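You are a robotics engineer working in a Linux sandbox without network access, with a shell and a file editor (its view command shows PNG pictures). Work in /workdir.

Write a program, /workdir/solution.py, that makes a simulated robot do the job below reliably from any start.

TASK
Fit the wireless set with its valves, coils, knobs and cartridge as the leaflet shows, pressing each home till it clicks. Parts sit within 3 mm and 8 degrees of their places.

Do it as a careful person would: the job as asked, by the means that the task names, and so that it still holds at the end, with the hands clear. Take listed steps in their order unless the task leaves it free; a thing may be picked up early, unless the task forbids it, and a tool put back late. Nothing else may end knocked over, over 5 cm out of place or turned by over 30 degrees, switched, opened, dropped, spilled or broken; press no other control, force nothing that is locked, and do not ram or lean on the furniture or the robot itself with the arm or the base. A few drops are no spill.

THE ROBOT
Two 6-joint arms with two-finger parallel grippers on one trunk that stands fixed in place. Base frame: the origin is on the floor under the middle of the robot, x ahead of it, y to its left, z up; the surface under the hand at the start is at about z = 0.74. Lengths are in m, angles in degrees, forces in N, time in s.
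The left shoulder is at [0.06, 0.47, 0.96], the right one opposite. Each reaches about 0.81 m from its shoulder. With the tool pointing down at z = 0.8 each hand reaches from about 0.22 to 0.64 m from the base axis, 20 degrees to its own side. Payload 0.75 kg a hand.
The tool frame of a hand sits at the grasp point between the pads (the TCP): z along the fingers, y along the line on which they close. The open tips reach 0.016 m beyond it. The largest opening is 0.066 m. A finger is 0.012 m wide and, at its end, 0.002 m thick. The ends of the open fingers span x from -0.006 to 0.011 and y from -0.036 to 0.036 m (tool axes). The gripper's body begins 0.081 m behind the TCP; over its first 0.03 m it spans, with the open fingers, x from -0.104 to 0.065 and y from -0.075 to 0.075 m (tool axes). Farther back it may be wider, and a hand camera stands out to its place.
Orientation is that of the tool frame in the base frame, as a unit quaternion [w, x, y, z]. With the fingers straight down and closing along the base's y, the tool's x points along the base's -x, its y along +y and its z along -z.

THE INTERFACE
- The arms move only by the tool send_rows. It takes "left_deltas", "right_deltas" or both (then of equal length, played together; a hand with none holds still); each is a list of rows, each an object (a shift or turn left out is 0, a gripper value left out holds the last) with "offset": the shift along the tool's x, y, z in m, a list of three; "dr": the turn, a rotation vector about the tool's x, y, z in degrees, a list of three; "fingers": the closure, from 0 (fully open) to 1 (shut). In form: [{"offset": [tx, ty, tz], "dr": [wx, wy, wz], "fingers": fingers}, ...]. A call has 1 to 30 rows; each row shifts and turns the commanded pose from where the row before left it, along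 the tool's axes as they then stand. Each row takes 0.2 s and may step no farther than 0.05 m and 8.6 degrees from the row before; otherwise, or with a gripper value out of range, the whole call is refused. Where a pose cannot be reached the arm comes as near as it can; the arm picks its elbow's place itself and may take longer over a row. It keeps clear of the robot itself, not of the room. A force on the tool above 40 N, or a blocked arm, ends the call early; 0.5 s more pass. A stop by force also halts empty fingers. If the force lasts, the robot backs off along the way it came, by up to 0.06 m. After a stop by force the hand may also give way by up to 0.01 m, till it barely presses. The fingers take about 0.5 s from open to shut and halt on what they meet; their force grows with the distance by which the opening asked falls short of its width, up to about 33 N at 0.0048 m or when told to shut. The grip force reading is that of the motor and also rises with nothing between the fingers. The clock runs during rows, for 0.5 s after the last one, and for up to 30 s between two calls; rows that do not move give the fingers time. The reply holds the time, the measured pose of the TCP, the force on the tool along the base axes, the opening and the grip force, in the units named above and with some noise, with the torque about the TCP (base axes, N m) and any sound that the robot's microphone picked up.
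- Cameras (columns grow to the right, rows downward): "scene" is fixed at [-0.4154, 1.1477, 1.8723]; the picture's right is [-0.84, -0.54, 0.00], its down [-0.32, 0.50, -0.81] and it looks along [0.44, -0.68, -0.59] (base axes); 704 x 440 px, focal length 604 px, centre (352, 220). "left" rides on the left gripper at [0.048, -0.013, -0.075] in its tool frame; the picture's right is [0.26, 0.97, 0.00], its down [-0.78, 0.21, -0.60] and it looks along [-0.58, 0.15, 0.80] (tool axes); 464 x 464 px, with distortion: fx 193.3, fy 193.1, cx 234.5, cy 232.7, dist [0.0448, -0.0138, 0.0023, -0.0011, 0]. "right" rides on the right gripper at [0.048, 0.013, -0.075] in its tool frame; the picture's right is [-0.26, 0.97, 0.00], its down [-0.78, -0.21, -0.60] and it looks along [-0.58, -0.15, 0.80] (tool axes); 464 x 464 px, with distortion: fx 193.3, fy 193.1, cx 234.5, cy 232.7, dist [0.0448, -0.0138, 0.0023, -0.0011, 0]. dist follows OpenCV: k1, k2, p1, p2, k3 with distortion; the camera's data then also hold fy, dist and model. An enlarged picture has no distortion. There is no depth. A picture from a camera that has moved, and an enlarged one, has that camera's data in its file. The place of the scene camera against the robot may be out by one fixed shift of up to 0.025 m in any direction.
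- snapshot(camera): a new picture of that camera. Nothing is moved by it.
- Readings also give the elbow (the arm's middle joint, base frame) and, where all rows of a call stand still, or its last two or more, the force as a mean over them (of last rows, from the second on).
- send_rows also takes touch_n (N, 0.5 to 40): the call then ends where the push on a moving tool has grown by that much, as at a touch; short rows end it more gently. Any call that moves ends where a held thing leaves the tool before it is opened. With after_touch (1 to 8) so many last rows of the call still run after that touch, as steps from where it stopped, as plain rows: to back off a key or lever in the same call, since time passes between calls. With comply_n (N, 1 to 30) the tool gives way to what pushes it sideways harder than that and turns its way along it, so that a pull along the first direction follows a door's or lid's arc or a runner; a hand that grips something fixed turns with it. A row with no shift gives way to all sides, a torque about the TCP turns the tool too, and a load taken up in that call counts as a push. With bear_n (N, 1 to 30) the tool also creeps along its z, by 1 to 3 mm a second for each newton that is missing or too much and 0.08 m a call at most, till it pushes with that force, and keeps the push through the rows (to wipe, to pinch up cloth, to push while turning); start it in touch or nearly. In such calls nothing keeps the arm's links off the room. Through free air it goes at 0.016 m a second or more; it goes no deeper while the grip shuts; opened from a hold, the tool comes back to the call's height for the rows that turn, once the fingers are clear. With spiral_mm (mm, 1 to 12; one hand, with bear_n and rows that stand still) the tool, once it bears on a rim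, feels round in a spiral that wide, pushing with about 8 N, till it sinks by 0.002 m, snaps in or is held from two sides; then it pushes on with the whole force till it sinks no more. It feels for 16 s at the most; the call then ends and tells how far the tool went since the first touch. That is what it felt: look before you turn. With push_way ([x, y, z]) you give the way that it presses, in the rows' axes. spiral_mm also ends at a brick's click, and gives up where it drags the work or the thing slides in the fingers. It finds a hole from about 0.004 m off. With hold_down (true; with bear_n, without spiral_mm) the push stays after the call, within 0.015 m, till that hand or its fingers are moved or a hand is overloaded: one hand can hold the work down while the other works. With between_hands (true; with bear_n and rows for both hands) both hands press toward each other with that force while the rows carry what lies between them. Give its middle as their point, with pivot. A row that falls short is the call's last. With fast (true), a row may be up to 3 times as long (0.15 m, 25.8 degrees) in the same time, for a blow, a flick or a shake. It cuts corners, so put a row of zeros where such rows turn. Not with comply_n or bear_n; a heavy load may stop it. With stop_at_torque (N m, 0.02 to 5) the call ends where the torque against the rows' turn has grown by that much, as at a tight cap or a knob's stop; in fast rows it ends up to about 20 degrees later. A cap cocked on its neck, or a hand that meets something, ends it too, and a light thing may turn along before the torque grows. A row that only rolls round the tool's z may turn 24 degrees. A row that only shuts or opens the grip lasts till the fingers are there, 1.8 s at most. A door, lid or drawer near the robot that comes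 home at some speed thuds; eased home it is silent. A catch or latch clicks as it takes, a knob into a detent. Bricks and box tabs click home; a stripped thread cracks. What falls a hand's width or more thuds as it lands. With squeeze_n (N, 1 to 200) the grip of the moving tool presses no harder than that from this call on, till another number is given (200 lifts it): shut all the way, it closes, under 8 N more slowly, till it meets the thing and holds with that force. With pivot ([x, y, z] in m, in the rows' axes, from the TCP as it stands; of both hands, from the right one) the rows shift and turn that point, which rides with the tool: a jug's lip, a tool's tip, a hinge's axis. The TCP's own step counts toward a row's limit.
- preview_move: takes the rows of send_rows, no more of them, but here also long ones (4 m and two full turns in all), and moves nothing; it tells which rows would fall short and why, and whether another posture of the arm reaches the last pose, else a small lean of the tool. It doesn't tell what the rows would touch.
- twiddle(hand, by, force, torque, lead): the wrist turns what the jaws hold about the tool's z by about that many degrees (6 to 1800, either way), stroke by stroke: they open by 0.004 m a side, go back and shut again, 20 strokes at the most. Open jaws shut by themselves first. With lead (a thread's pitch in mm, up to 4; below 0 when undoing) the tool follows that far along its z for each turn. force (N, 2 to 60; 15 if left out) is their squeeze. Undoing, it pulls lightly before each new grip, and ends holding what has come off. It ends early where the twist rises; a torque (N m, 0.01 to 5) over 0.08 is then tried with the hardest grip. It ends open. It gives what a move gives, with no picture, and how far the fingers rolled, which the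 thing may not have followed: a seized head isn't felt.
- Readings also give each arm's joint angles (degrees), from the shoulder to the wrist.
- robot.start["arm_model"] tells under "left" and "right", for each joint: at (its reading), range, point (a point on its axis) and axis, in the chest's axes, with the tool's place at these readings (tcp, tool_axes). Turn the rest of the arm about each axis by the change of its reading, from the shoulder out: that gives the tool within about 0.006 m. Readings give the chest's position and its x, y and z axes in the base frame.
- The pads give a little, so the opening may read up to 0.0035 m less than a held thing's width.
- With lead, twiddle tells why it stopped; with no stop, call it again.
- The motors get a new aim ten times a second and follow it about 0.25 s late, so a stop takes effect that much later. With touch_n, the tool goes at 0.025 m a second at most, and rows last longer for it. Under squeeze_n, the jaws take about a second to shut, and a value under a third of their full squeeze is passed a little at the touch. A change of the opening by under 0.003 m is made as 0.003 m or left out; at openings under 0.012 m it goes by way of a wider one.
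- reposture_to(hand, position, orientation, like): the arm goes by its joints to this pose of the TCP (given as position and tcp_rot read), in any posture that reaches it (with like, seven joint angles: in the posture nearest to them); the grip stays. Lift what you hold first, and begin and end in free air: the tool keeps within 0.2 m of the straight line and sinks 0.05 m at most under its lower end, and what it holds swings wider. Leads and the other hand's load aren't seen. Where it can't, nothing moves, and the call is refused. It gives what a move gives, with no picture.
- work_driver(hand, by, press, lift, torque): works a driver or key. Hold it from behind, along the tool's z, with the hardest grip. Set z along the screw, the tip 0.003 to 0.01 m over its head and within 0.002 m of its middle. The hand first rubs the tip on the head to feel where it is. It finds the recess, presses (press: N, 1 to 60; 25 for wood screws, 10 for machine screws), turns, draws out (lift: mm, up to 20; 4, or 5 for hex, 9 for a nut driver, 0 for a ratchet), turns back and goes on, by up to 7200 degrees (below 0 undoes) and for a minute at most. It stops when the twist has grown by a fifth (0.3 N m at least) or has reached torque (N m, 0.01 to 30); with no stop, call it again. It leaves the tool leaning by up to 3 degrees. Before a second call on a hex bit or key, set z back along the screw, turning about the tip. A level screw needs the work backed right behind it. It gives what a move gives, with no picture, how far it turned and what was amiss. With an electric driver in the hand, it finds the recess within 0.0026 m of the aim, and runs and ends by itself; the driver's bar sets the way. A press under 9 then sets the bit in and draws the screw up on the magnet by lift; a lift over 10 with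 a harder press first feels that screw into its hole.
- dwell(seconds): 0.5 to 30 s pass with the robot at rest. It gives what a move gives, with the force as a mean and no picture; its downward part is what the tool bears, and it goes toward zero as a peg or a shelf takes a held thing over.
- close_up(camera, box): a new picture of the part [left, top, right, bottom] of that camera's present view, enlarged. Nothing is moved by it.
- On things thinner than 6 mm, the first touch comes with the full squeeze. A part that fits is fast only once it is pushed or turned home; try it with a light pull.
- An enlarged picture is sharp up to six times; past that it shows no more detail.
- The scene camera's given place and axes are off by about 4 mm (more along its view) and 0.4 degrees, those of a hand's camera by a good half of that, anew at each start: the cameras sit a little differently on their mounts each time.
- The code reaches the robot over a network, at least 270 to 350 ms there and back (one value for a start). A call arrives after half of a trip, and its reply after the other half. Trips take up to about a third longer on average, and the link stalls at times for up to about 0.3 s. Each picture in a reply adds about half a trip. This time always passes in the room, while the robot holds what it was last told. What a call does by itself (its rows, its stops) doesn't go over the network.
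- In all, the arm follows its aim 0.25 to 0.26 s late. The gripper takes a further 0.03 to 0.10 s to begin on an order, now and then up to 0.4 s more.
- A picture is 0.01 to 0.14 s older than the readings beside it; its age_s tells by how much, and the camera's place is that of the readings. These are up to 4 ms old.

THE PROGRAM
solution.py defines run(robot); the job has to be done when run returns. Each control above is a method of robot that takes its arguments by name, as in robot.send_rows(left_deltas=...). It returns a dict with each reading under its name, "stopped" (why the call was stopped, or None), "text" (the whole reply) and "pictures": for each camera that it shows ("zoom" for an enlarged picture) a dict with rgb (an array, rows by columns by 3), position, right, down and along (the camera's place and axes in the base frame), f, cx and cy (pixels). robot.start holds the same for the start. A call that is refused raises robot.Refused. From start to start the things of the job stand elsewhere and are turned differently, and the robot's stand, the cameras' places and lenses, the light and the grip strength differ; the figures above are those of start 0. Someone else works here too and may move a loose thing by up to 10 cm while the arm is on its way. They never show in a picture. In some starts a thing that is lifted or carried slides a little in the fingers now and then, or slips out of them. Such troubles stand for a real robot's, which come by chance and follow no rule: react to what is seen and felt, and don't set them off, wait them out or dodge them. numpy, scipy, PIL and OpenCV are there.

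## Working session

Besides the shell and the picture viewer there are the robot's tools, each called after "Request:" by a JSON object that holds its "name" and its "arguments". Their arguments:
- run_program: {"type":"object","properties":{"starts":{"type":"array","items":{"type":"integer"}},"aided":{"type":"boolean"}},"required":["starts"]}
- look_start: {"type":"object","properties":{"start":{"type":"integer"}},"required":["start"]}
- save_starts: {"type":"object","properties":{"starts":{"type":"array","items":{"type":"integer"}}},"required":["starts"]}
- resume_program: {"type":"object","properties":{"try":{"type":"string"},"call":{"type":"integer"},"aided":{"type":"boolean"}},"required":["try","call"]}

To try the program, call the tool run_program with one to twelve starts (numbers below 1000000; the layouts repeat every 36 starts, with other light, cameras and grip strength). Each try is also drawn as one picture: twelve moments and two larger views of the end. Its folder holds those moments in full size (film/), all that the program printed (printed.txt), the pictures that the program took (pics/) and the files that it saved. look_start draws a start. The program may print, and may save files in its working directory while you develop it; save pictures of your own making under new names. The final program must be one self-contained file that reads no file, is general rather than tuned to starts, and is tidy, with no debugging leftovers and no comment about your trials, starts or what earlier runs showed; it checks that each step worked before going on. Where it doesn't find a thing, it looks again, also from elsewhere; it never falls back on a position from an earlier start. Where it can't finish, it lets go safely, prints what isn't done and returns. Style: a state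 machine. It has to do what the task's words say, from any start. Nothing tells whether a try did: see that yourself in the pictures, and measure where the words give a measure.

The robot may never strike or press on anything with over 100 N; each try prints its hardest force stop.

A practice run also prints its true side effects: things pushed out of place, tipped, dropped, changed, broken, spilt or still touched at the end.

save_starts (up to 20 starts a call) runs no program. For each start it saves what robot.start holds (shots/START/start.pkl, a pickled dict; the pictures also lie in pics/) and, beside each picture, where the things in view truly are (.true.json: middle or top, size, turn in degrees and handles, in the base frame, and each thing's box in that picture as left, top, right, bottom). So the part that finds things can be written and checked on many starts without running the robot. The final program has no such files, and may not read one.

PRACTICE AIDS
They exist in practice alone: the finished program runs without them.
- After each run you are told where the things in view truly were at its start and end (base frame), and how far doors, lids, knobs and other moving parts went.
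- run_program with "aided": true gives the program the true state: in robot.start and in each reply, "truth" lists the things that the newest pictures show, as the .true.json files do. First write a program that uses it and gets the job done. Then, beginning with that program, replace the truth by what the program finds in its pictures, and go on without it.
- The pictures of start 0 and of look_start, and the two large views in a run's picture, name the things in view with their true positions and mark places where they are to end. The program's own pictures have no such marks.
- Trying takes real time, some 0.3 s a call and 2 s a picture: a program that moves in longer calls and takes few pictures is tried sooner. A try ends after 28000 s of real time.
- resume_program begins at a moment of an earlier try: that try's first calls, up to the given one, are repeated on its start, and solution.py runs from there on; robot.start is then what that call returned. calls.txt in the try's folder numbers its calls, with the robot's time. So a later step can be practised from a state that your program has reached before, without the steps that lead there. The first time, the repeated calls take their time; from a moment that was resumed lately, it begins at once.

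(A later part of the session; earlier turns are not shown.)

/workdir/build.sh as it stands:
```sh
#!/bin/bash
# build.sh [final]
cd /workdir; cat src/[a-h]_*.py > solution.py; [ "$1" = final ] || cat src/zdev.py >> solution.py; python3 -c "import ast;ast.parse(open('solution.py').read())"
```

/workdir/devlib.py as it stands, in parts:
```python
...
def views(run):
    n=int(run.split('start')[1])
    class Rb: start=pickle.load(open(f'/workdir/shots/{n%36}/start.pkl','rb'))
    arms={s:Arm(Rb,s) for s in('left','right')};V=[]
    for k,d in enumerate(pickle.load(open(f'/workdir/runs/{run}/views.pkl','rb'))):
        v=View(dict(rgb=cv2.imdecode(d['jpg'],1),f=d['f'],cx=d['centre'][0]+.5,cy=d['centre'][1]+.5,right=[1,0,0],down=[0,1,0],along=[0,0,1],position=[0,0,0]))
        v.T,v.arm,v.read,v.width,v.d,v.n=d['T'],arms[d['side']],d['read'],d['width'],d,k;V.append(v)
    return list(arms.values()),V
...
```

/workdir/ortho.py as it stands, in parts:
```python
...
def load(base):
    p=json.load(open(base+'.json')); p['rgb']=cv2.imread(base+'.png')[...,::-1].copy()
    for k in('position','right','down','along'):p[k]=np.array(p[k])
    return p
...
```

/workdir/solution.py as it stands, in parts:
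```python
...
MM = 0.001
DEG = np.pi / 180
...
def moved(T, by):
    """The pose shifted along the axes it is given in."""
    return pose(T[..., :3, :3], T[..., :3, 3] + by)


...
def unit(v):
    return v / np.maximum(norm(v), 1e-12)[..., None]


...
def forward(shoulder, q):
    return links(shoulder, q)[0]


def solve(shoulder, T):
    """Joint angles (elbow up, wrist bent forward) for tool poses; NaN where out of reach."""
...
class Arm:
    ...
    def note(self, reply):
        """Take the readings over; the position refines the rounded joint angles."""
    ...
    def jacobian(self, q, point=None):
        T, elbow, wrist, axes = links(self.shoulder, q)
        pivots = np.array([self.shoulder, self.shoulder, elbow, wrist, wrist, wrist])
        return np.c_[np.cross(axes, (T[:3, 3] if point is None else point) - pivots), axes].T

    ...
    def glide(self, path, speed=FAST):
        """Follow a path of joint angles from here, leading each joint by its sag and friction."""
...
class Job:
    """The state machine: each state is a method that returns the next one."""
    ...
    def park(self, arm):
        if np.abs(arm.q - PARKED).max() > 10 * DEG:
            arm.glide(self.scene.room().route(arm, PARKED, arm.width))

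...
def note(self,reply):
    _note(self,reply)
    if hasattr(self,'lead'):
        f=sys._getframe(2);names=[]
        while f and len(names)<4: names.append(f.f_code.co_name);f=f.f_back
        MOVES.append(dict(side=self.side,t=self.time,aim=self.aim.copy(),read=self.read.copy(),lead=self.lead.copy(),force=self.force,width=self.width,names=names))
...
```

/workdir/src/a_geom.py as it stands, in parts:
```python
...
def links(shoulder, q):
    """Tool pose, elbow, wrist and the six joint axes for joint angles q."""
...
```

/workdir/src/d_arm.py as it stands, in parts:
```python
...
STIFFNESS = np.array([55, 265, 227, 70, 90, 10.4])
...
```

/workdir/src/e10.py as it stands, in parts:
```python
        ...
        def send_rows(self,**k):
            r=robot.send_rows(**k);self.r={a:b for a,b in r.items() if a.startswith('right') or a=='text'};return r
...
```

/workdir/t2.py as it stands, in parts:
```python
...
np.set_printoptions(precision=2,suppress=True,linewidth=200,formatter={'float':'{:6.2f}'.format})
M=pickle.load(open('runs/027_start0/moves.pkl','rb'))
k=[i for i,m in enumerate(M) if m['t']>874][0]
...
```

```bash
cd /workdir && cat > src/e14.py <<'E'


def run(robot):
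    job=Job(robot);L,arm=job.arms;job.park(L);job.park(arm)
    R=[]
    def rec(tag,r): R.append(dict(tag=tag,aim=arm.aim.copy(),read=arm.read.copy(),F=arm.force.copy(),T=np.array(r['right_wrist_torque']),t=arm.time,text=r['text'] if len(R)<2 else ''))
    def go(tag,shifts,still=4):
        T=forward(arm.shoulder,arm.aim)
        rows=[{'offset':(T[:3,:3].T@s).tolist()} for s in shifts]+[{}]*still
        r=robot.send_rows(right_deltas=rows);arm.aim=solve(arm.shoulder,moved(T,np.sum(shifts,0)));arm.note(r);rec(tag,r)
    arm.glide([np.array([60,25,77,-63,49,95])*DEG])
    spread=np.linalg.inv(arm.jacobian(arm.aim))[:3,:3];D=unit(np.linalg.inv(spread).T)
    rng=np.random.default_rng(0)
    for j in range(3):
        for step,n in((.3,25),(.8,12),(1.5,8),(3,6)):
            go('pre',[D[j]*6*MM]*2)
            for k in range(n): go('j%d_%.1f'%(j,step),[D[j]*step*MM])
            go('back',[-D[j]*(12+step*n)*MM/4]*4)
    home=forward(arm.shoulder,arm.aim)[:3,3]
    for k in range(80):
        here=forward(arm.shoulder,arm.aim)[:3,3];by=home+rng.uniform(-7,7,3)*MM-here
        go('rand',[by]);go('dither',[D[1]*3*MM,-D[1]*3*MM])
    pickle.dump(R,open('fine.pkl','wb'))
E
./build.sh; cat src/e14.py >> solution.py
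```

```text
(no output)
```

Request:
{"name": "run_program", "arguments": {"starts": [0]}}

```text
start 0: the program ran to its end; ended at 663 s after 340 calls; force stops 0; side effects: none; picture: runs/028_start0/film.png
truly, at the start (base frame, m): wireless set middle [0.414, -0.041, 0.782], turned -94.0 degrees; radio valve middle [0.676, -0.481, 0.758], turned -41.0 degrees; radio valve middle [0.403, -0.458, 0.758], turned -50.0 degrees; radio valve middle [0.462, -0.536, 0.758], turned -84.0 degrees; red coil middle [0.325, 0.384, 0.749], turned 5.0 degrees; green coil middle [0.579, 0.129, 0.749], turned -155.0 degrees; tuning knob middle [0.373, 0.22, 0.751], turned 179.0 degrees; tuning knob middle [0.242, 0.245, 0.751], turned -23.0 degrees; yellow cartridge middle [0.34, -0.265, 0.746], turned -13.0 degrees; coil block middle [0.495, 0.264, 0.752], turned -90.0 degrees; cartridge rest middle [0.38, -0.346, 0.746], turned -90.0 degrees
truly, at the end (base frame, m): wireless set middle [0.414, -0.041, 0.782], turned -94.0 degrees; radio valve middle [0.676, -0.481, 0.758], turned -41.0 degrees; radio valve middle [0.403, -0.458, 0.758], turned -50.0 degrees; radio valve middle [0.462, -0.536, 0.758], turned -84.0 degrees; red coil middle [0.325, 0.384, 0.749], turned 5.0 degrees; green coil middle [0.579, 0.129, 0.749], turned -155.0 degrees; tuning knob middle [0.373, 0.22, 0.751], turned 179.0 degrees; tuning knob middle [0.242, 0.245, 0.751], turned -23.0 degrees; leaflet middle [0.765, 0.005, 0.873], turned -91.0 degrees; coil block middle [0.495, 0.264, 0.752], turned -90.0 degrees; cartridge rest middle [0.38, -0.346, 0.746], turned -90.0 degrees
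```

```bash
cd /workdir && cat > t3.py <<'E'
from devlib import *
R=pickle.load(open('runs/028_start0/fine.pkl','rb'));print(R[0]['text'])
arms,_=views('027_start0');arm=arms[1]
tau=np.array([arm.jacobian(r['read']).T@np.r_[r['F'],r['T']] for r in R]);trail=np.array([r['aim']-r['read'] for r in R]);q=np.array([r['read'] for r in R]);aim=np.array([r['aim'] for r in R])
tags=[r['tag'] for r in R]
H=1500;W=1900;im=np.full((H,W,3),255,'u1')
cols=[(200,0,0),(0,140,0),(0,0,220)]
for j in range(6):
    y0=j*250+125;x=(np.arange(len(R))*5.6+10).astype(int)
    for g in np.arange(-1,1.01,.2): cv2.line(im,(0,int(y0-g*110)),(W,int(y0-g*110)),(225,225,225))
    a=trail[:,j]/DEG;a=a-np.median(a);b=-tau[:,j]/STIFFNESS[j]/DEG;b=b-np.median(b)
    if np.corrcoef(a,b)[0,1]<0: b=-b
    print(j,'slope',np.polyfit(a,b,1))
    for s,c in zip((a,b),cols):
        cv2.polylines(im,[np.c_[x,y0-s*110].astype(np.int32)],False,c,1,cv2.LINE_AA)
for k,t in enumerate(tags):
    if k and t!=tags[k-1] and t[0]=='j': cv2.putText(im,t,(int(k*5.6),12+14*(k%2)),0,.4,(0,0,0))
cv2.imwrite('v/m.png',im[...,::-1])
E
python3 t3.py
```

```text
time: 15.2
left_position: [0.3203, 0.4719, 1.147]
left_tcp_rot: [0.05, -0.001, 0.999, -0.001]
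left_wrist_force: [3.1, -0.8, 1.7]
left_mean force: [3.21, -0.83, 1.74]
left_wrist_torque: [0.06, -0.05, 0.04]
left_width: 0.0659
left_grip_force: 0.0
left_joint angles: [-0.5, -20.2, 0.0, 94.1, 0.1, 100.4, -0.4]
left_elbow: [0.0122, 0.47, 1.262]
right_position: [0.4587, -0.0216, 1.0451]
right_tcp_rot: [0.497, 0.022, 0.861, 0.107]
right_wrist_force: [-4.2, -7.6, -1.3]
right_mean force: [-3.86, -8.31, -0.96]
right_wrist_torque: [-0.01, 0.03, 0.09]
right_width: 0.0659
right_grip_force: 0.1
right_joint angles: [61.4, 25.1, 0.0, 77.3, -62.4, 49.9, 95.3]
right_elbow: [0.147, -0.311, 1.2061]
right joints allow a turn about the tool's z of: [80.0, -270.0]
chest position: [-0.0, 0.0002, 0.96]
chest axes: [[1.0, 0.0, 0.0], [0.0, 1.0, 0.0], [0.0, 0.0, 1.0]]
0 slope [ 1.918 -0.142]
1 slope [ 0.294 -0.018]
2 slope [0.591 0.085]
3 slope [0.207 0.052]
4 slope [ 0.404 -0.108]
5 slope [ 0.217 -0.005]
```

View /workdir/v/m.png

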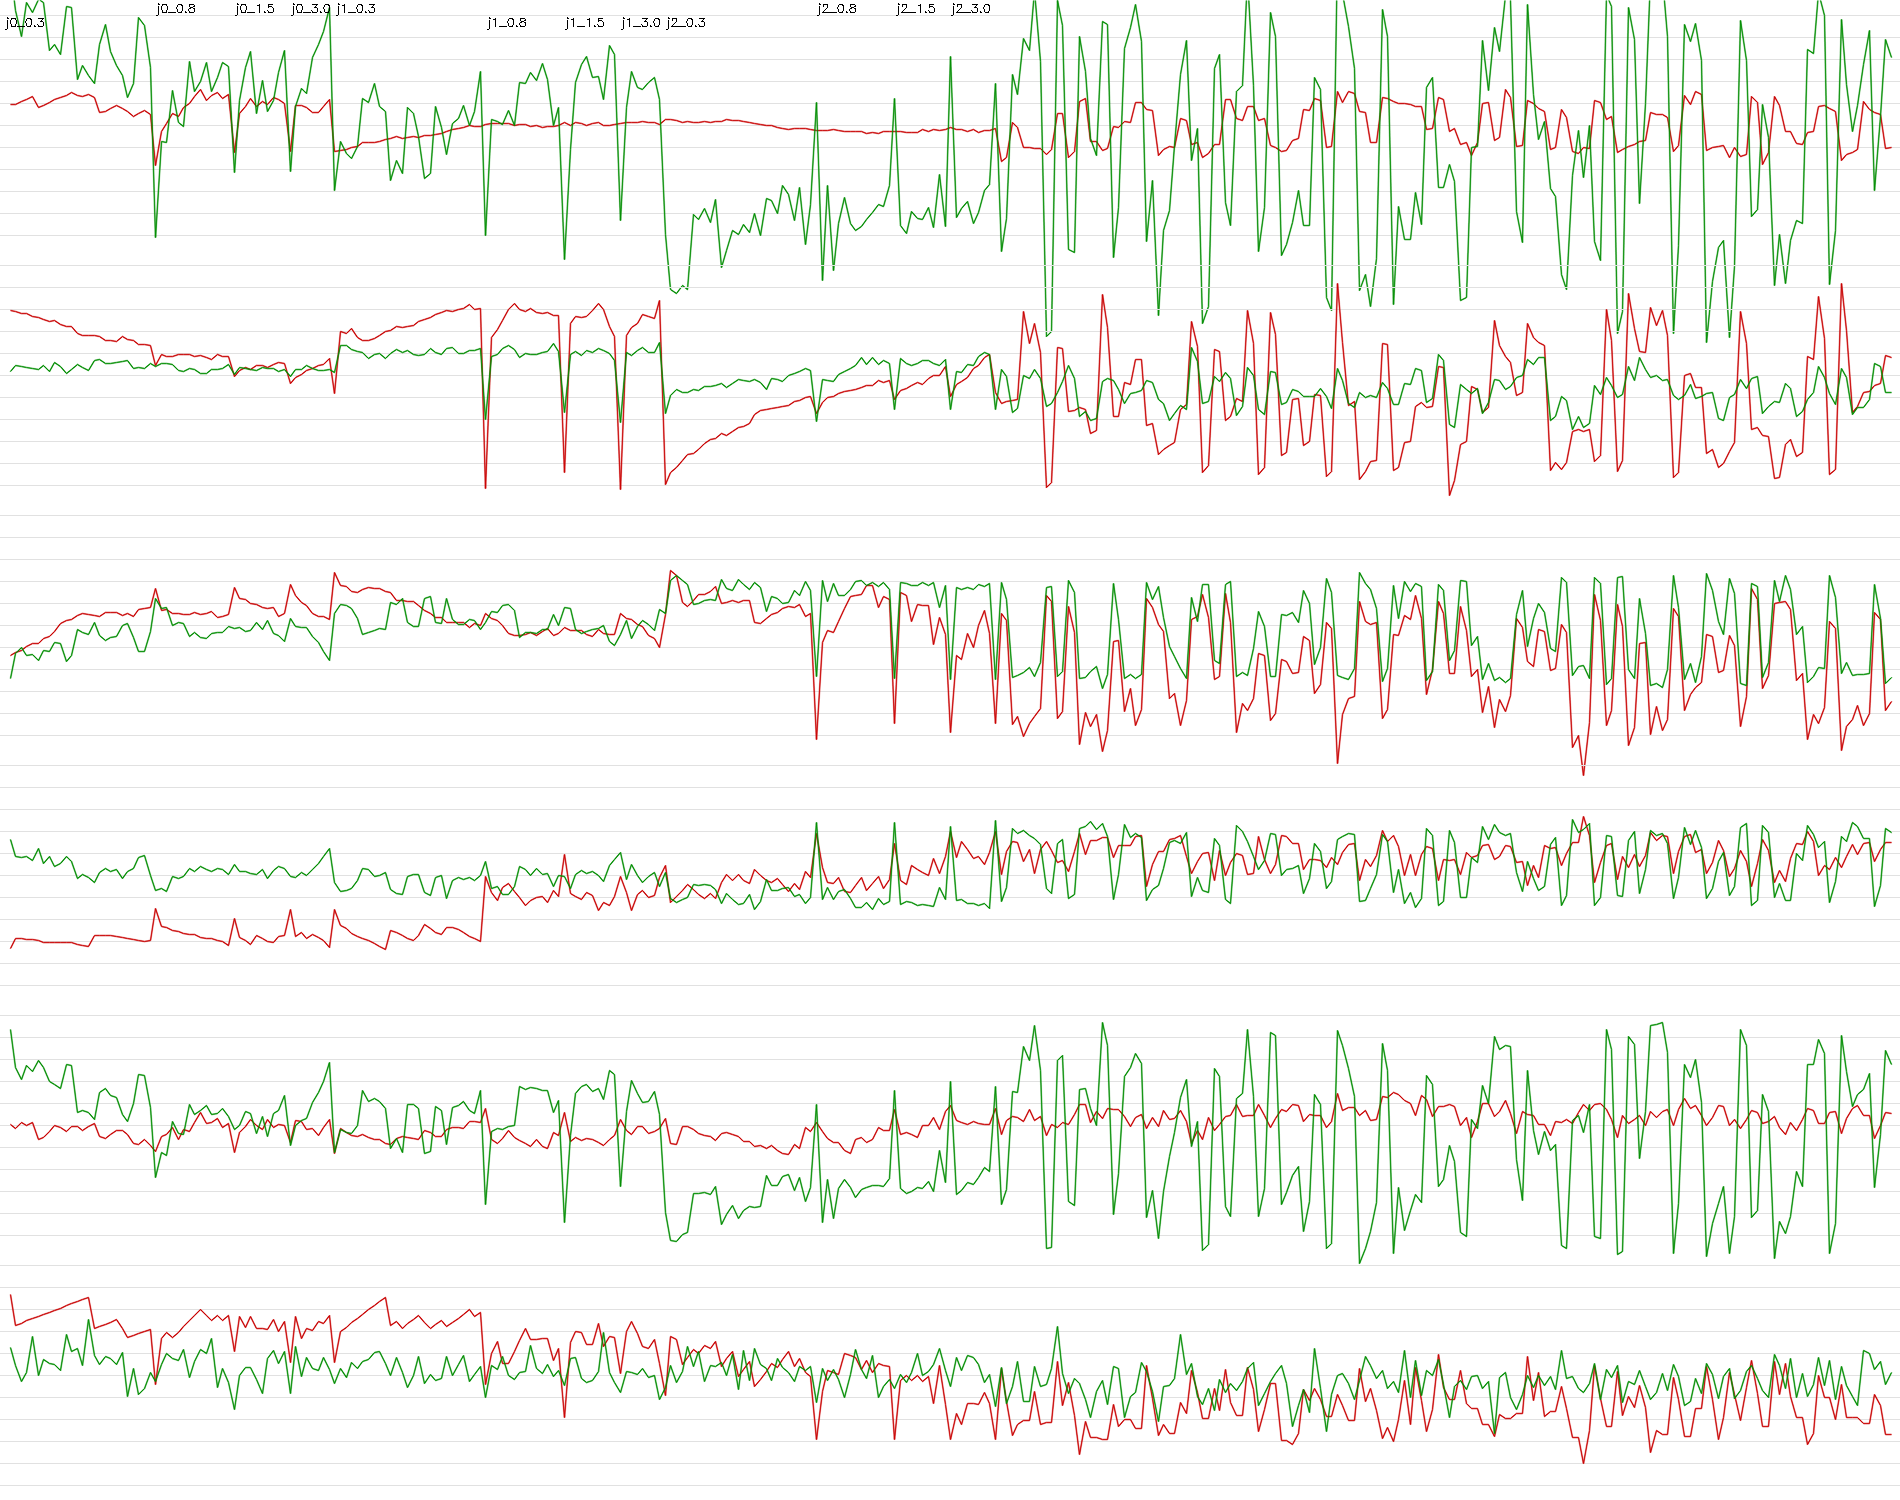

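```bash
cd /workdir
cat > t3.py <<'E'
from devlib import *
np.set_printoptions(precision=2,suppress=True,linewidth=200,formatter={'float':'{:6.2f}'.format})
R=pickle.load(open('runs/028_start0/fine.pkl','rb'))
arms,_=views('027_start0');arm=arms[1]
for a,b in zip(R,R[1:]):
    if b['tag'] in('j2_0.8','j2_1.5','j2_3.0','j0_1.5','j1_1.5','j0_3.0'):
        A,Q=forward(arm.shoulder,b['aim']),forward(arm.shoulder,b['read'])
        print('%-7s'%b['tag'],'trail',(b['aim']-b['read'])/DEG,'pos',(A-Q)[:3,3]/MM,'rot',Rotation.from_matrix(A[:3,:3]@Q[:3,:3].T).as_rotvec()/DEG,'F',b['F'])
E
python3 t3.py
```

```text
j0_1.5  trail [  0.25  -0.61  -0.58  -0.89  -0.03   0.42] pos [ -0.50   2.22  12.49] rot [  1.02  -1.27   0.25] F [ -0.21  -1.90   0.39]
j0_1.5  trail [  0.32  -0.63  -0.61  -0.92   0.04   0.52] pos [ -1.01   2.57  12.89] rot [  1.10  -1.29   0.23] F [  0.17  -1.91   0.35]
j0_1.5  trail [  0.25  -0.60  -0.62  -0.84  -0.02   0.41] pos [ -0.50   2.31  12.49] rot [  1.06  -1.23   0.24] F [  0.25  -0.38   0.45]
j0_1.5  trail [  0.29  -0.60  -0.65  -0.88  -0.05   0.41] pos [ -0.82   2.85  12.79] rot [  1.09  -1.28   0.33] F [ -0.32  -1.79   0.41]
j0_1.5  trail [  0.26  -0.61  -0.66  -0.90   0.03   0.40] pos [ -0.50   2.32  12.98] rot [  1.05  -1.30   0.23] F [  0.49  -0.21   0.67]
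j0_1.5  trail [  0.33  -0.58  -0.65  -0.91  -0.03   0.49] pos [ -1.04   3.03  12.71] rot [  1.13  -1.28   0.31] F [ -0.83  -2.01   0.34]
j0_1.5  trail [  0.31  -0.57  -0.73  -0.85  -0.01   0.39] pos [ -0.87   3.04  13.01] rot [  1.12  -1.28   0.31] F [ -0.38  -2.10   0.12]
j0_1.5  trail [  0.27  -0.58  -0.70  -0.85  -0.02   0.48] pos [ -0.61   2.72  12.81] rot [  1.18  -1.24   0.24] F [ -0.92  -3.23   0.05]
j0_3.0  trail [  0.26  -0.68  -0.60  -0.82   0.01   0.32] pos [ -0.71   2.15  13.10] rot [  1.02  -1.25   0.27] F [ -0.02  -1.19   0.38]
j0_3.0  trail [  0.24  -0.64  -0.63  -0.87  -0.05   0.41] pos [ -0.44   2.35  13.10] rot [  1.11  -1.29   0.27] F [ -0.39  -1.65   0.62]
j0_3.0  trail [  0.20  -0.62  -0.70  -0.83  -0.04   0.39] pos [ -0.06   2.22  13.30] rot [  1.17  -1.27   0.22] F [ -0.66  -2.72   0.17]
j0_3.0  trail [  0.19  -0.60  -0.73  -0.87  -0.11   0.48] pos [  0.06   2.52  13.30] rot [  1.26  -1.28   0.24] F [ -1.00  -3.43  -0.01]
j0_3.0  trail [  0.24  -0.58  -0.73  -0.89  -0.04   0.45] pos [ -0.31   2.65  13.20] rot [  1.19  -1.30   0.25] F [ -1.60  -4.62  -0.23]
j0_3.0  trail [  0.31  -0.53  -0.76  -0.95   0.03   0.53] pos [ -0.66   2.99  13.00] rot [  1.19  -1.32   0.23] F [ -2.34  -6.07  -0.46]
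j1_1.5  trail [  0.10  -0.15  -0.86  -0.49  -0.12   0.38] pos [  0.87   3.03   8.76] rot [  1.02  -0.85   0.14] F [ -1.75  -3.04   1.48]
j1_1.5  trail [  0.09  -0.16  -0.86  -0.52  -0.15   0.37] pos [  0.98   3.05   8.95] rot [  1.03  -0.88   0.17] F [ -1.88  -3.43   1.16]
j1_1.5  trail [  0.07  -0.15  -0.90  -0.46  -0.14   0.27] pos [  1.13   3.01   9.06] rot [  0.99  -0.87   0.17] F [ -1.93  -3.71   1.42]
j1_1.5  trail [  0.09  -0.09  -0.91  -0.48  -0.14   0.26] pos [  1.08   3.26   8.58] rot [  0.94  -0.86   0.20] F [ -1.82  -3.14   1.40]
j1_1.5  trail [  0.10  -0.04  -0.85  -0.62  -0.18   0.46] pos [  1.09   3.37   7.86] rot [  0.95  -0.89   0.19] F [ -2.02  -3.36   1.67]
j1_1.5  trail [  0.07  -0.09  -0.89  -0.54  -0.20   0.25] pos [  1.25   3.30   8.48] rot [  0.89  -0.90   0.26] F [ -1.65  -2.57   1.67]
j1_1.5  trail [  0.07  -0.24  -0.90  -0.57  -0.14   0.34] pos [  1.24   3.00  10.18] rot [  1.08  -0.99   0.18] F [ -2.68  -4.77   1.17]
j1_1.5  trail [  0.08  -0.33  -0.89  -0.49  -0.11   0.33] pos [  1.02   2.89  10.89] rot [  1.16  -0.96   0.14] F [ -2.58  -4.47   0.70]
j2_0.8  trail [  0.03  -0.89  -0.86  -0.37  -0.13   0.03] pos [  0.87   1.84  16.04] rot [  1.43  -1.17   0.22] F [  2.49   3.83   0.35]
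j2_0.8  trail [  0.04  -0.88  -0.87  -0.38  -0.17   0.01] pos [  0.81   2.13  16.06] rot [  1.43  -1.19   0.28] F [  3.60   6.85   0.64]
j2_0.8  trail [  0.03  -0.85  -0.78  -0.32  -0.17  -0.00] pos [  0.70   1.86  14.98] rot [  1.34  -1.08   0.26] F [  2.23   4.30   0.77]
j2_0.8  trail [  0.02  -0.83  -0.66  -0.45  -0.25   0.18] pos [  0.70   1.80  14.29] rot [  1.36  -1.09   0.27] F [  2.25   3.89   0.95]
j2_0.8  trail [  0.02  -0.82  -0.55  -0.45  -0.27   0.17] pos [  0.56   1.61  13.42] rot [  1.25  -1.04   0.30] F [  2.29   4.46   1.28]
j2_0.8  trail [  0.02  -0.82  -0.55  -0.39  -0.15   0.15] pos [  0.57   1.16  13.13] rot [  1.20  -0.98   0.18] F [  2.89   5.17   1.63]
j2_0.8  trail [  0.02  -0.79  -0.53  -0.32  -0.13   0.04] pos [  0.47   1.10  12.64] rot [  1.09  -0.92   0.20] F [  2.26   4.45   2.06]
j2_0.8  trail [  0.01  -0.77  -0.45  -0.44  -0.17   0.12] pos [  0.61   0.98  12.16] rot [  1.04  -0.96   0.22] F [  2.40   4.54   1.58]
j2_0.8  trail [  0.01  -0.77  -0.45  -0.37  -0.15   0.01] pos [  0.51   0.93  11.97] rot [  0.96  -0.92   0.24] F [  2.31   4.19   2.04]
j2_0.8  trail [ -0.00  -0.74  -0.65  -0.31  -0.04   0.09] pos [  0.91   1.07  12.79] rot [  1.15  -0.93   0.07] F [  2.51   4.33   1.52]
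j2_0.8  trail [  0.02  -0.75  -0.55  -0.42  -0.06   0.08] pos [  0.68   1.07  12.51] rot [  1.02  -0.98   0.15] F [  2.56   4.40   1.77]
j2_0.8  trail [  0.02  -0.73  -0.58  -0.34  -0.07   0.06] pos [  0.65   1.19  12.30] rot [  1.06  -0.92   0.14] F [  2.35   3.62   1.49]
j2_1.5  trail [  0.01  -0.80  -0.54  -0.38  -0.08  -0.01] pos [  0.60   0.83  12.95] rot [  1.01  -0.99   0.19] F [  2.45   4.86   1.68]
j2_1.5  trail [  0.01  -0.78  -0.78  -0.21  -0.10  -0.07] pos [  0.75   1.57  13.98] rot [  1.24  -0.96   0.19] F [  2.66   4.50   1.51]
j2_1.5  trail [  0.01  -0.75  -0.62  -0.25  -0.13  -0.02] pos [  0.59   1.31  12.71] rot [  1.12  -0.90   0.20] F [  2.45   4.49   1.67]
j2_1.5  trail [  0.04  -0.77  -0.63  -0.28  -0.02  -0.07] pos [  0.48   1.18  12.93] rot [  1.03  -0.94   0.16] F [  2.43   4.51   1.88]
j2_1.5  trail [  0.02  -0.71  -0.64  -0.30  -0.02  -0.02] pos [  0.74   1.13  12.47] rot [  1.02  -0.93   0.13] F [  2.23   4.09   1.80]
j2_1.5  trail [  0.04  -0.69  -0.99  -0.14   0.05  -0.28] pos [  0.99   2.07  14.30] rot [  1.12  -1.00   0.17] F [  2.55   4.80   1.67]
j2_1.5  trail [  0.03  -0.69  -0.75  -0.29  -0.06   0.07] pos [  0.84   1.72  12.93] rot [  1.20  -0.94   0.12] F [  0.69   1.65   1.18]
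j2_1.5  trail [  0.04  -0.61  -0.90  -0.13   0.11  -0.28] pos [  0.97   1.73  12.77] rot [  0.95  -0.90   0.11] F [  1.88   4.05   1.87]
j2_3.0  trail [  0.04  -0.74  -1.12   0.01   0.01  -0.47] pos [  0.87   2.38  15.49] rot [  1.21  -1.00   0.25] F [  2.90   4.80   1.04]
j2_3.0  trail [  0.02  -0.70  -0.88  -0.06  -0.01  -0.27] pos [  0.78   1.78  13.55] rot [  1.12  -0.88   0.18] F [  2.43   4.10   1.59]
j2_3.0  trail [  0.04  -0.62  -1.01  -0.15   0.01  -0.28] pos [  1.05   2.33  13.82] rot [  1.10  -0.98   0.20] F [  2.08   4.16   1.39]
j2_3.0  trail [  0.02  -0.59  -0.81  -0.13  -0.00  -0.28] pos [  0.96   1.72  12.07] rot [  0.92  -0.85   0.18] F [  1.86   3.76   2.04]
j2_3.0  trail [  0.03  -0.52  -0.68  -0.20  -0.01  -0.18] pos [  0.78   1.62  10.54] rot [  0.80  -0.79   0.18] F [  1.55   3.02   2.22]
j2_3.0  trail [  0.03  -0.50  -0.89  -0.09  -0.01  -0.27] pos [  1.00   2.32  11.49] rot [  0.93  -0.81   0.20] F [  2.12   3.50   2.14]
```

```bash
cd /workdir && cat > t3.py <<'E'
from devlib import *
R=pickle.load(open('runs/028_start0/fine.pkl','rb'))
arms,_=views('027_start0');arm=arms[1]
tau=np.array([arm.jacobian(r['read'],links(arm.shoulder,r['read'])[2])[:3].T@r['F'] for r in R]);trail=np.array([r['aim']-r['read'] for r in R]);q=np.array([r['read'] for r in R]);aim=np.array([r['aim'] for r in R])
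tags=[r['tag'] for r in R]
H=1200;W=1900;im=np.full((H,W,3),255,'u1')
cols=[(200,0,0),(0,140,0),(0,0,220)]
for j in range(3):
    y0=j*400+200;x=(np.arange(len(R))*5.6+10).astype(int)
    for g in np.arange(-1,1.01,.2): cv2.line(im,(0,int(y0-g*190)),(W,int(y0-g*190)),(225,225,225))
    a=trail[:,j]/DEG;a=a-np.median(a);b=-tau[:,j]/STIFFNESS[j]/DEG;b=b-np.median(b)
    print(j,'slope',np.polyfit(a,b,1),np.corrcoef(a,b)[0,1])
    for s,c in zip((a,b),cols):
        cv2.polylines(im,[np.c_[x,y0-s*190].astype(np.int32)],False,c,1,cv2.LINE_AA)
for k,t in enumerate(tags):
    if k and t!=tags[k-1] and t[0]=='j': cv2.putText(im,t,(int(k*5.6),12+14*(k%2)),0,.4,(0,0,0))
cv2.imwrite('v/m.png',im[...,::-1])
E
python3 t3.py
```

```text
0 slope [1.016 0.006] 0.8449659951405609
1 slope [ 0.454 -0.025] 0.9723213637987177
2 slope [0.341 0.024] 0.8272890815773447
```

View /workdir/v/m.png

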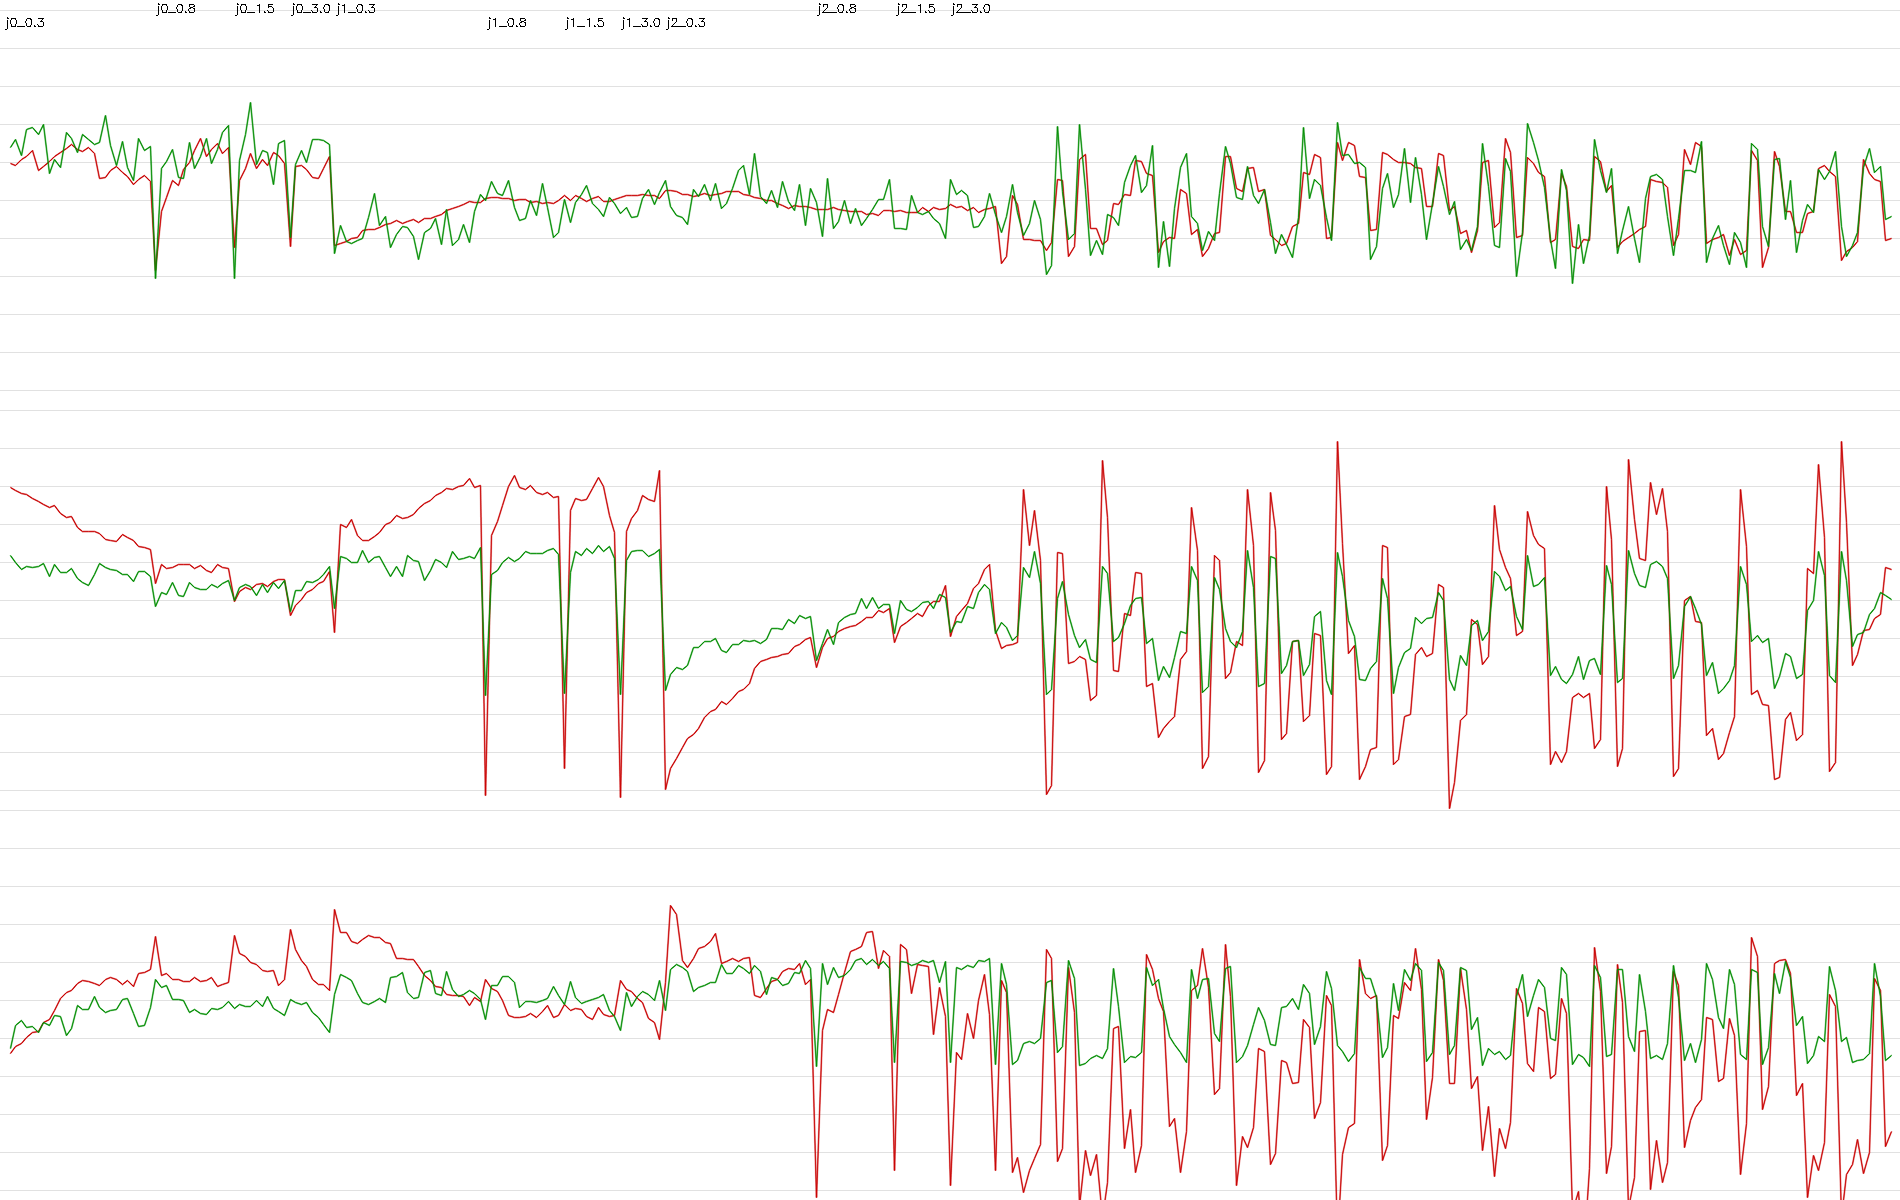

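```bash
cd /workdir && grep -B1 "ENTRY valve\|MOVE valve\|TROUBLE" runs/027_start0/trace.txt | grep -v "^--\|STATE\|measure" | paste - - | sed 's/ \+/ /g; s/force \[[^]]*\]//' | sed -n 12,100p
```

```text
 off 339 [ 0.1 -1.6 11.7 -1.2 -0.4 3.1] sup 0.68 	 ENTRY valve 0 [-1.9 -0.1 0.4] bias [0. 0. 0.]
 off 347 [-1.1 0.2 12.8 0.8 0.3 -0.2] sup 0.70 	 ENTRY valve 1 [0.5 1.1 1.5] bias [-0.5 0. 0.4]
 off 353 [ 0.1 -1.9 11.6 0.1 0.5 -0.3] sup 0.68 	 ENTRY valve 2 [-1.9 0.1 0.3] bias [-1.3 0.1 1. ]
 off 359 [-0.1 1.2 10.6 0.5 2.8 -3.8] sup 0.57 	 ENTRY valve 3 [ 1.4 0.5 -0.7] bias [-0.8 0.1 0.6]
 off 367 [-0.1 -0.2 12.7 1.4 0.6 2.3] sup 0.69 	 ENTRY valve 4 [0.2 0.2 1.4] bias [ 0. 0. -0.]
 off 375 [-0.1 -2. 11.7 0.2 -0.1 0.6] sup 0.69 	 ENTRY valve 5 [-1.9 0.3 0.4] bias [-1. -0. 0.7]
 off 381 [-0.1 -1.8 11.8 0.8 0.2 -0.4] sup 0.69 	 ENTRY valve 6 [-1.5 0.3 0.5] bias [-0.8 0. 0.6]
 off 387 [ 0. -1.8 11.7 0.3 0.6 -0.5] sup 0.70 	 ENTRY valve 7 [-1.6 0.2 0.4] bias [-0.8 0. 0.5]
 off 393 [-0.6 0.4 12.8 1.3 1.5 -0.2] sup 0.66 	 ENTRY valve 8 [0.8 0.8 1.5] bias [-0.7 0. 0.5]
 off 399 [ 0.8 -2.2 11.6 2.7 1.8 -0.6] sup 0.66 	 ENTRY valve 9 [-1.7 -0.3 0.3] bias [-1.5 0. 1. ]
MOVE valve right 0.1 [ 597.7 -184.8 757.8] 	 off 419 [-0.8 1.6 12.4 1.7 -1.2 0.7] sup 0.68 
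 ENTRY valve 0 [1.9 0.4 1.1] bias [0. 0. 0.]	 off 427 [-2.1 -0.9 12.4 1.9 0.8 -1. ] sup 0.69 
 ENTRY valve 1 [-0.4 2.2 1.1] bias [-1.3 -0.2 1.1]	 off 433 [-1.9 -1.5 12.4 2.8 1.5 -1.1] sup 0.70 
 ENTRY valve 2 [-0.8 2.2 1.1] bias [-1.3 -0.2 1.1]	 off 441 [-1.7 0.3 12.9 1.2 1.1 0.9] sup 0.69 
 ENTRY valve 3 [0.6 1.8 1.6] bias [-1.3 -0.2 1.1]	 off 447 [ 1.4 -2.5 12.6 0. 2.3 0.4] sup 0.68 
 ENTRY valve 4 [-2.6 -0.8 1.3] bias [-1.6 -0.3 1.3]	 off 453 [-0.3 -0.5 12.7 2.9 2.7 1.7] sup 0.68 
 ENTRY valve 5 [0.1 0.8 1.4] bias [-1.5 -0.3 1.3]	 off 461 [ 0.6 -1.9 12.2 -0.6 0.6 -0.9] sup 0.68 
 ENTRY valve 6 [-2.2 -0.4 0.9] bias [-1.6 -0.4 1.4]	 off 467 [ 0.8 -2.1 11.6 2.8 1.4 -0.5] sup 0.69 
 ENTRY valve 7 [-1.6 -0.4 0.3] bias [-1.3 -0.3 1.1]	 off 475 [ 0.7 -1.9 12.1 -0.9 0.3 -0.7] sup 0.64 
 ENTRY valve 8 [-2.2 -0.5 0.8] bias [-0.8 -0.2 0.7]	 off 481 [-1.6 0. 12.5 3. 1.7 -0.4] sup 0.68 
 ENTRY valve 9 [0.7 1.8 1.3] bias [-0.8 -0.1 0.7]	MOVE valve right 1.0 [ 437. -282.1 756.5] 
 off 501 [ 0.1 -0.5 10.5 -0.3 1.9 -3.4] sup 0.65 	 ENTRY valve 0 [-0.5 0.3 -0.8] bias [0. 0. 0.]
 off 509 [ 0.5 1.1 12.8 0.8 0. -0.1] sup 0.71 	 ENTRY valve 1 [ 1.2 -0.6 1.6] bias [ 0.5 -0.8 -0.8]
 off 515 [ 0.2 -0.8 11.2 0.5 1. -1. ] sup 0.68 	 ENTRY valve 2 [-0.8 -0. -0.1] bias [-0.3 0.4 0.4]
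 off 521 [ 0.2 0.8 13.4 0.8 1.7 -0.7] sup 0.71 	 ENTRY valve 3 [0.9 0. 2.1] bias [-0.1 0.1 0.1]
 off 527 [-0. -1.3 12.1 0.9 2.7 -2.2] sup 0.66 	 ENTRY valve 4 [-1.1 0.6 0.9] bias [-0.8 1.1 1.1]
 off 535 [-0.1 -0.6 11.6 0.2 -1. -1.6] sup 0.69 	 ENTRY valve 5 [-0.6 -0. 0.3] bias [-0.7 1. 1. ]
 off 543 [ 0.6 -1.1 10.9 0.6 3.2 1.4] sup 0.67 	 ENTRY valve 6 [-1.1 0.2 -0.4] bias [-0.4 0.7 0.6]
 off 551 [-1.1 0.8 12.9 0.3 -0. 2.3] sup 0.68 	 ENTRY valve 7 [0.9 1. 1.6] bias [-0.1 0.1 0.1]
 off 557 [-0.8 -1.4 11.6 0.8 0.4 1.6] sup 0.65 	 ENTRY valve 8 [-1.2 1. 0.3] bias [-0.7 1. 0.9]
 off 563 [-1. -1.4 11.6 0.7 0.9 -1.1] sup 0.65 	 ENTRY valve 9 [-1.2 1.2 0.3] bias [-0.5 0.7 0.6]
MOVE valve right 1.0 [ 439.4 -282.3 756.7] 	 off 583 [-0.7 -0.3 11. 2.3 -0.7 4. ] sup 0.68 
 ENTRY valve 0 [ 0.3 0.5 -0.2] bias [0. 0. 0.]	 off 591 [-0.9 -0.1 11.3 0.2 -0.3 -0.8] sup 0.72 
 ENTRY valve 1 [0. 0.8 0. ] bias [ 0.2 -0.2 -0.2]	 off 597 [-1. 0.8 11.4 0.3 0.8 -0.2] sup 0.68 
 ENTRY valve 2 [0.9 1.1 0.1] bias [ 0.1 -0.1 -0.1]	 off 603 [-1.1 -0.1 11.7 0.1 1.7 -0.3] sup 0.69 
 ENTRY valve 3 [0.1 1.5 0.4] bias [ 0. -0. -0.]	 off 609 [ 1.1 -1.1 12.3 0.3 2.4 -1. ] sup 0.64 
 ENTRY valve 4 [-1. -0.5 1.1] bias [-0.2 0.1 0.2]	 off 617 [-1.3 0.1 11.3 0.9 -0.7 0.9] sup 0.69 
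 ENTRY valve 5 [ 0.5 1.1 -0. ] bias [-0.6 0.4 0.6]	 off 623 [-0.4 -1.3 12. 1.3 0.3 0.5] sup 0.64 
 ENTRY valve 6 [-1. 0.5 0.7] bias [-0.3 0.2 0.3]	 off 629 [-0.9 -1.7 12. 1.8 0.5 0.1] sup 0.68 
 ENTRY valve 7 [-1.2 1.1 0.7] bias [-0.5 0.3 0.5]	 off 635 [-0.3 -0.7 11.6 0.6 2.1 -0.8] sup 0.64 
 ENTRY valve 8 [-0.5 0.8 0.3] bias [-0.6 0.4 0.6]	 off 643 [-1.3 -0.5 11.3 -1. 1. 0.6] sup 0.72 
 ENTRY valve 9 [-0.5 1.5 0. ] bias [-0.4 0.3 0.4]	MOVE valve right 1.4 [ 474.9 -533.2 755.7] 
 off 667 [ 1.1 1.7 13.3 -1.1 1.2 1.4] sup 0.69 	 ENTRY valve 0 [1. 1.4 2. ] bias [0. 0. 0.]
 off 675 [-1.5 -0.9 12.2 1. -0.5 0. ] sup 0.68 	 ENTRY valve 1 [-1.5 -0.7 0.9] bias [-1.9 -0. 2. ]
 off 681 [-1.6 -0.9 12.3 0.9 -0.4 -0.8] sup 0.69 	 ENTRY valve 2 [-1.6 -0.6 1. ] bias [-1.4 -0. 1.4]
 off 687 [-1.7 -1.5 13. 1.4 -1. -1.4] sup 0.70 	 ENTRY valve 3 [-1.6 -1.1 1.7] bias [-1.2 -0. 1.2]
 off 695 [-1.8 0.6 12.3 -0.1 0.3 -0.6] sup 0.68 	 ENTRY valve 4 [-1.8 0.7 1. ] bias [-1.5 -0. 1.5]
 off 701 [-2.5 -0.7 12.2 -0.1 -0. -0.8] sup 0.69 	 ENTRY valve 5 [-2.6 -0.6 0.9] bias [-1.2 -0. 1.2]
 off 707 [-1.9 -0.9 12.1 0.1 -0.1 -0.8] sup 0.67 	 ENTRY valve 6 [-1.9 -0.7 0.8] bias [-1.1 -0. 1.1]
 off 713 [-2.1 -0.9 12.3 0.1 -1. -1. ] sup 0.68 	 ENTRY valve 7 [-2. -0.8 1. ] bias [-0.9 -0. 0.9]
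 off 721 [-1.5 1.1 13.3 1.1 -0.2 0.3] sup 0.70 	 ENTRY valve 8 [-1.4 1.5 2. ] bias [-1. -0. 1.]
 off 727 [-1.6 -1. 12. 1.9 -0.8 1.4] sup 0.68 	 ENTRY valve 9 [-1.6 -0.6 0.7] bias [-1.5 -0.1 1.5]
MOVE valve right 2.0 [ 609.5 -185.8 757.2] 	 off 748 [-0.6 -0.8 11.4 -3. 1.5 3.2] sup 0.67 
 ENTRY valve 0 [-1.3 1. 0.1] bias [0. 0. 0.]	 off 756 [-0.6 -0.9 11.1 0.3 0.3 1. ] sup 0.69 
 ENTRY valve 1 [-0.8 0.7 -0.2] bias [-0.1 0.1 0.1]	 off 762 [-0.2 -0.4 10.6 1.1 0.2 1.7] sup 0.72 
 ENTRY valve 2 [-0.2 0.3 -0.7] bias [ 0. -0. -0.]	 off 768 [-0.1 -0.4 10.7 2. 0.4 2. ] sup 0.71 
 ENTRY valve 3 [ 0. 0.2 -0.6] bias [ 0.4 -0.3 -0.4]	 off 776 [-0.7 -0.5 11.3 -1.9 1.4 0.2] sup 0.69 
 ENTRY valve 4 [-0.8 1.1 0. ] bias [ 0.5 -0.4 -0.5]	 off 782 [-0.2 -0.3 11. -2.1 2.4 0.7] sup 0.72 
 ENTRY valve 5 [-0.7 0.7 -0.3] bias [ 0.2 -0.2 -0.2]	 off 790 [-0.1 -0.2 10.9 1.3 -0.2 1. ] sup 0.72 
 ENTRY valve 6 [ 0. 0.1 -0.4] bias [ 0.2 -0.2 -0.3]	 off 796 [-0.4 -0.4 11.1 -0.5 0.8 0.1] sup 0.69 
 ENTRY valve 7 [-0.5 0.6 -0.2] bias [ 0.3 -0.3 -0.3]	 off 802 [ 0.4 -0.4 10.6 0.6 1.6 0.2] sup 0.72 
 ENTRY valve 8 [-0.3 -0. -0.7] bias [ 0.3 -0.3 -0.3]	 off 808 [ 0.2 -0.6 10.4 -1. 3.4 0.8] sup 0.70 
 ENTRY valve 9 [-0.8 0.5 -0.9] bias [ 0.5 -0.5 -0.5]	MOVE valve right 2.8 [ 701.4 -475.3 751.5] 
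 off 829 [-1.5 0. 11.3 0.5 0.1 -0.2] sup 0.65 	 ENTRY valve 0 [-1.4 0.2 0. ] bias [0. 0. 0.]
 off 835 [ 0.1 0.5 12.8 0.3 -0.7 -1.3] sup 0.69 	 ENTRY valve 1 [0.4 0.5 1.5] bias [-0.1 0. 0. ]
 off 841 [-1.9 -0.3 11.2 1.4 -0.3 -1.1] sup 0.66 	 ENTRY valve 2 [-1.7 0.1 -0. ] bias [-1.2 0.3 0.7]
 off 847 [-1.8 -0.2 11.2 1.2 -0.8 -1.8] sup 0.67 	 ENTRY valve 3 [-1.5 0.1 -0. ] bias [-0.6 0.1 0.4]
 off 853 [-1.9 -0.4 10.6 2.1 -0.7 -1.8] sup 0.67 	 ENTRY valve 4 [-1.6 0.2 -0.7] bias [-0.2 0.1 0.2]
 off 859 [ 0.6 -0.8 13. 1.9 -3.5 -2.4] sup 0.69 	 ENTRY valve 5 [ 1.3 -0.5 1.7] bias [ 0.5 -0.1 -0.3]
 off 867 [-1.7 -0.4 11.4 1.8 0.7 -0.2] sup 0.65 	 ENTRY valve 6 [-1.7 0.1 0.1] bias [-1.2 0.3 0.7]
 off 873 [-1.8 -0.6 11.2 2.7 -0.2 -0.5] sup 0.65 	 ENTRY valve 7 [-1.6 0.1 -0.1] bias [-0.7 0.1 0.4]
 off 879 [-1.8 -0.7 11. 3.1 0.1 -1. ] sup 0.66 	 ENTRY valve 8 [-1.7 0. -0.2] bias [-0.3 0.1 0.2]
 off 885 [-0.1 -0. 12.6 3.9 -1.1 -0.3] sup 0.68 	 ENTRY valve 9 [0.3 0.7 1.4] bias [ 0. -0. -0.]
MOVE valve right 2.0 [ 319.5 -280.4 756.7] 	 off 904 [-0.6 -1. 10.3 -1.6 0.4 2.2] sup 0.68 
 ENTRY valve 0 [-1.2 0.7 -1. ] bias [0. 0. 0.]	 off 912 [ 0.4 1.7 11.9 1.9 0.3 0.2] sup 0.67 
 ENTRY valve 1 [ 2.1 -0.5 0.6] bias [ 1. -0.6 -1. ]	 off 918 [ 0.5 0.9 10.4 -0.7 2.9 0.9] sup 0.65 
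 ENTRY valve 2 [ 0.8 0. -0.9] bias [ 0.2 -0.1 -0.2]	 off 926 [ 0.1 0.5 10.3 -0.4 1.2 1.7] sup 0.68 
 ENTRY valve 3 [ 0.5 0.1 -1. ] bias [ 0.6 -0.4 -0.5]	 off 932 [ 0.2 0.7 10.5 -0.9 1.4 1.6] sup 0.67 
 ENTRY valve 4 [ 0.5 0.1 -0.8] bias [ 0.8 -0.6 -0.8]	 off 938 [ 0.4 0.8 10.2 -1.9 2.5 2. ] sup 0.65 
 ENTRY valve 5 [ 0.4 0. -1.1] bias [ 0.9 -0.6 -0.8]	 off 946 [-0.3 1.5 11.7 0.7 0.4 -0.3] sup 0.67 
 ENTRY valve 6 [1.6 0.3 0.4] bias [ 1. -0.7 -0.9]	 off 952 [ 0.2 0.1 10.6 0.3 1.4 -0.3] sup 0.72 
 ENTRY valve 7 [ 0.2 0.1 -0.7] bias [ 0.3 -0.2 -0.3]	 off 958 [ 0.6 2.4 12.1 0.6 2.7 -0.6] sup 0.73 
 ENTRY valve 8 [ 2.5 -0.3 0.8] bias [ 0.6 -0.4 -0.5]	 off 964 [ 0.6 -0.7 10.5 -0.4 3.1 -0.8] sup 0.66 
 ENTRY valve 9 [-0.8 0.1 -0.8] bias [-0.2 0.1 0.1]	MOVE valve right 3.0 [ 440.9 -283.1 756.7] 
 off 984 [-0.3 0.3 9.9 0.2 -0.4 4.2] sup 0.68 	 ENTRY valve 0 [ 0.4 0.2 -1.4] bias [0. 0. 0.]
 off 992 [-0.5 2.9 12. 0.5 0. -0.2] sup 0.67 	 ENTRY valve 1 [3. 0.2 0.7] bias [ 1.4 -0.9 -1.4]
 off 998 [-0.8 0.2 11. 0.7 1.1 0. ] sup 0.70 	 ENTRY valve 2 [ 0.5 0.9 -0.3] bias [ 0.4 -0.2 -0.4]
 off 1004 [-0. 0.8 10.9 1.1 1.4 0.3] sup 0.65 	 ENTRY valve 3 [ 1. 0.2 -0.4] bias [ 0.3 -0.2 -0.3]
 off 1010 [ 0.2 0.6 11.2 1.6 2.3 0.5] sup 0.67 	 ENTRY valve 4 [ 0.9 0.2 -0.1] bias [ 0.3 -0.2 -0.3]
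```

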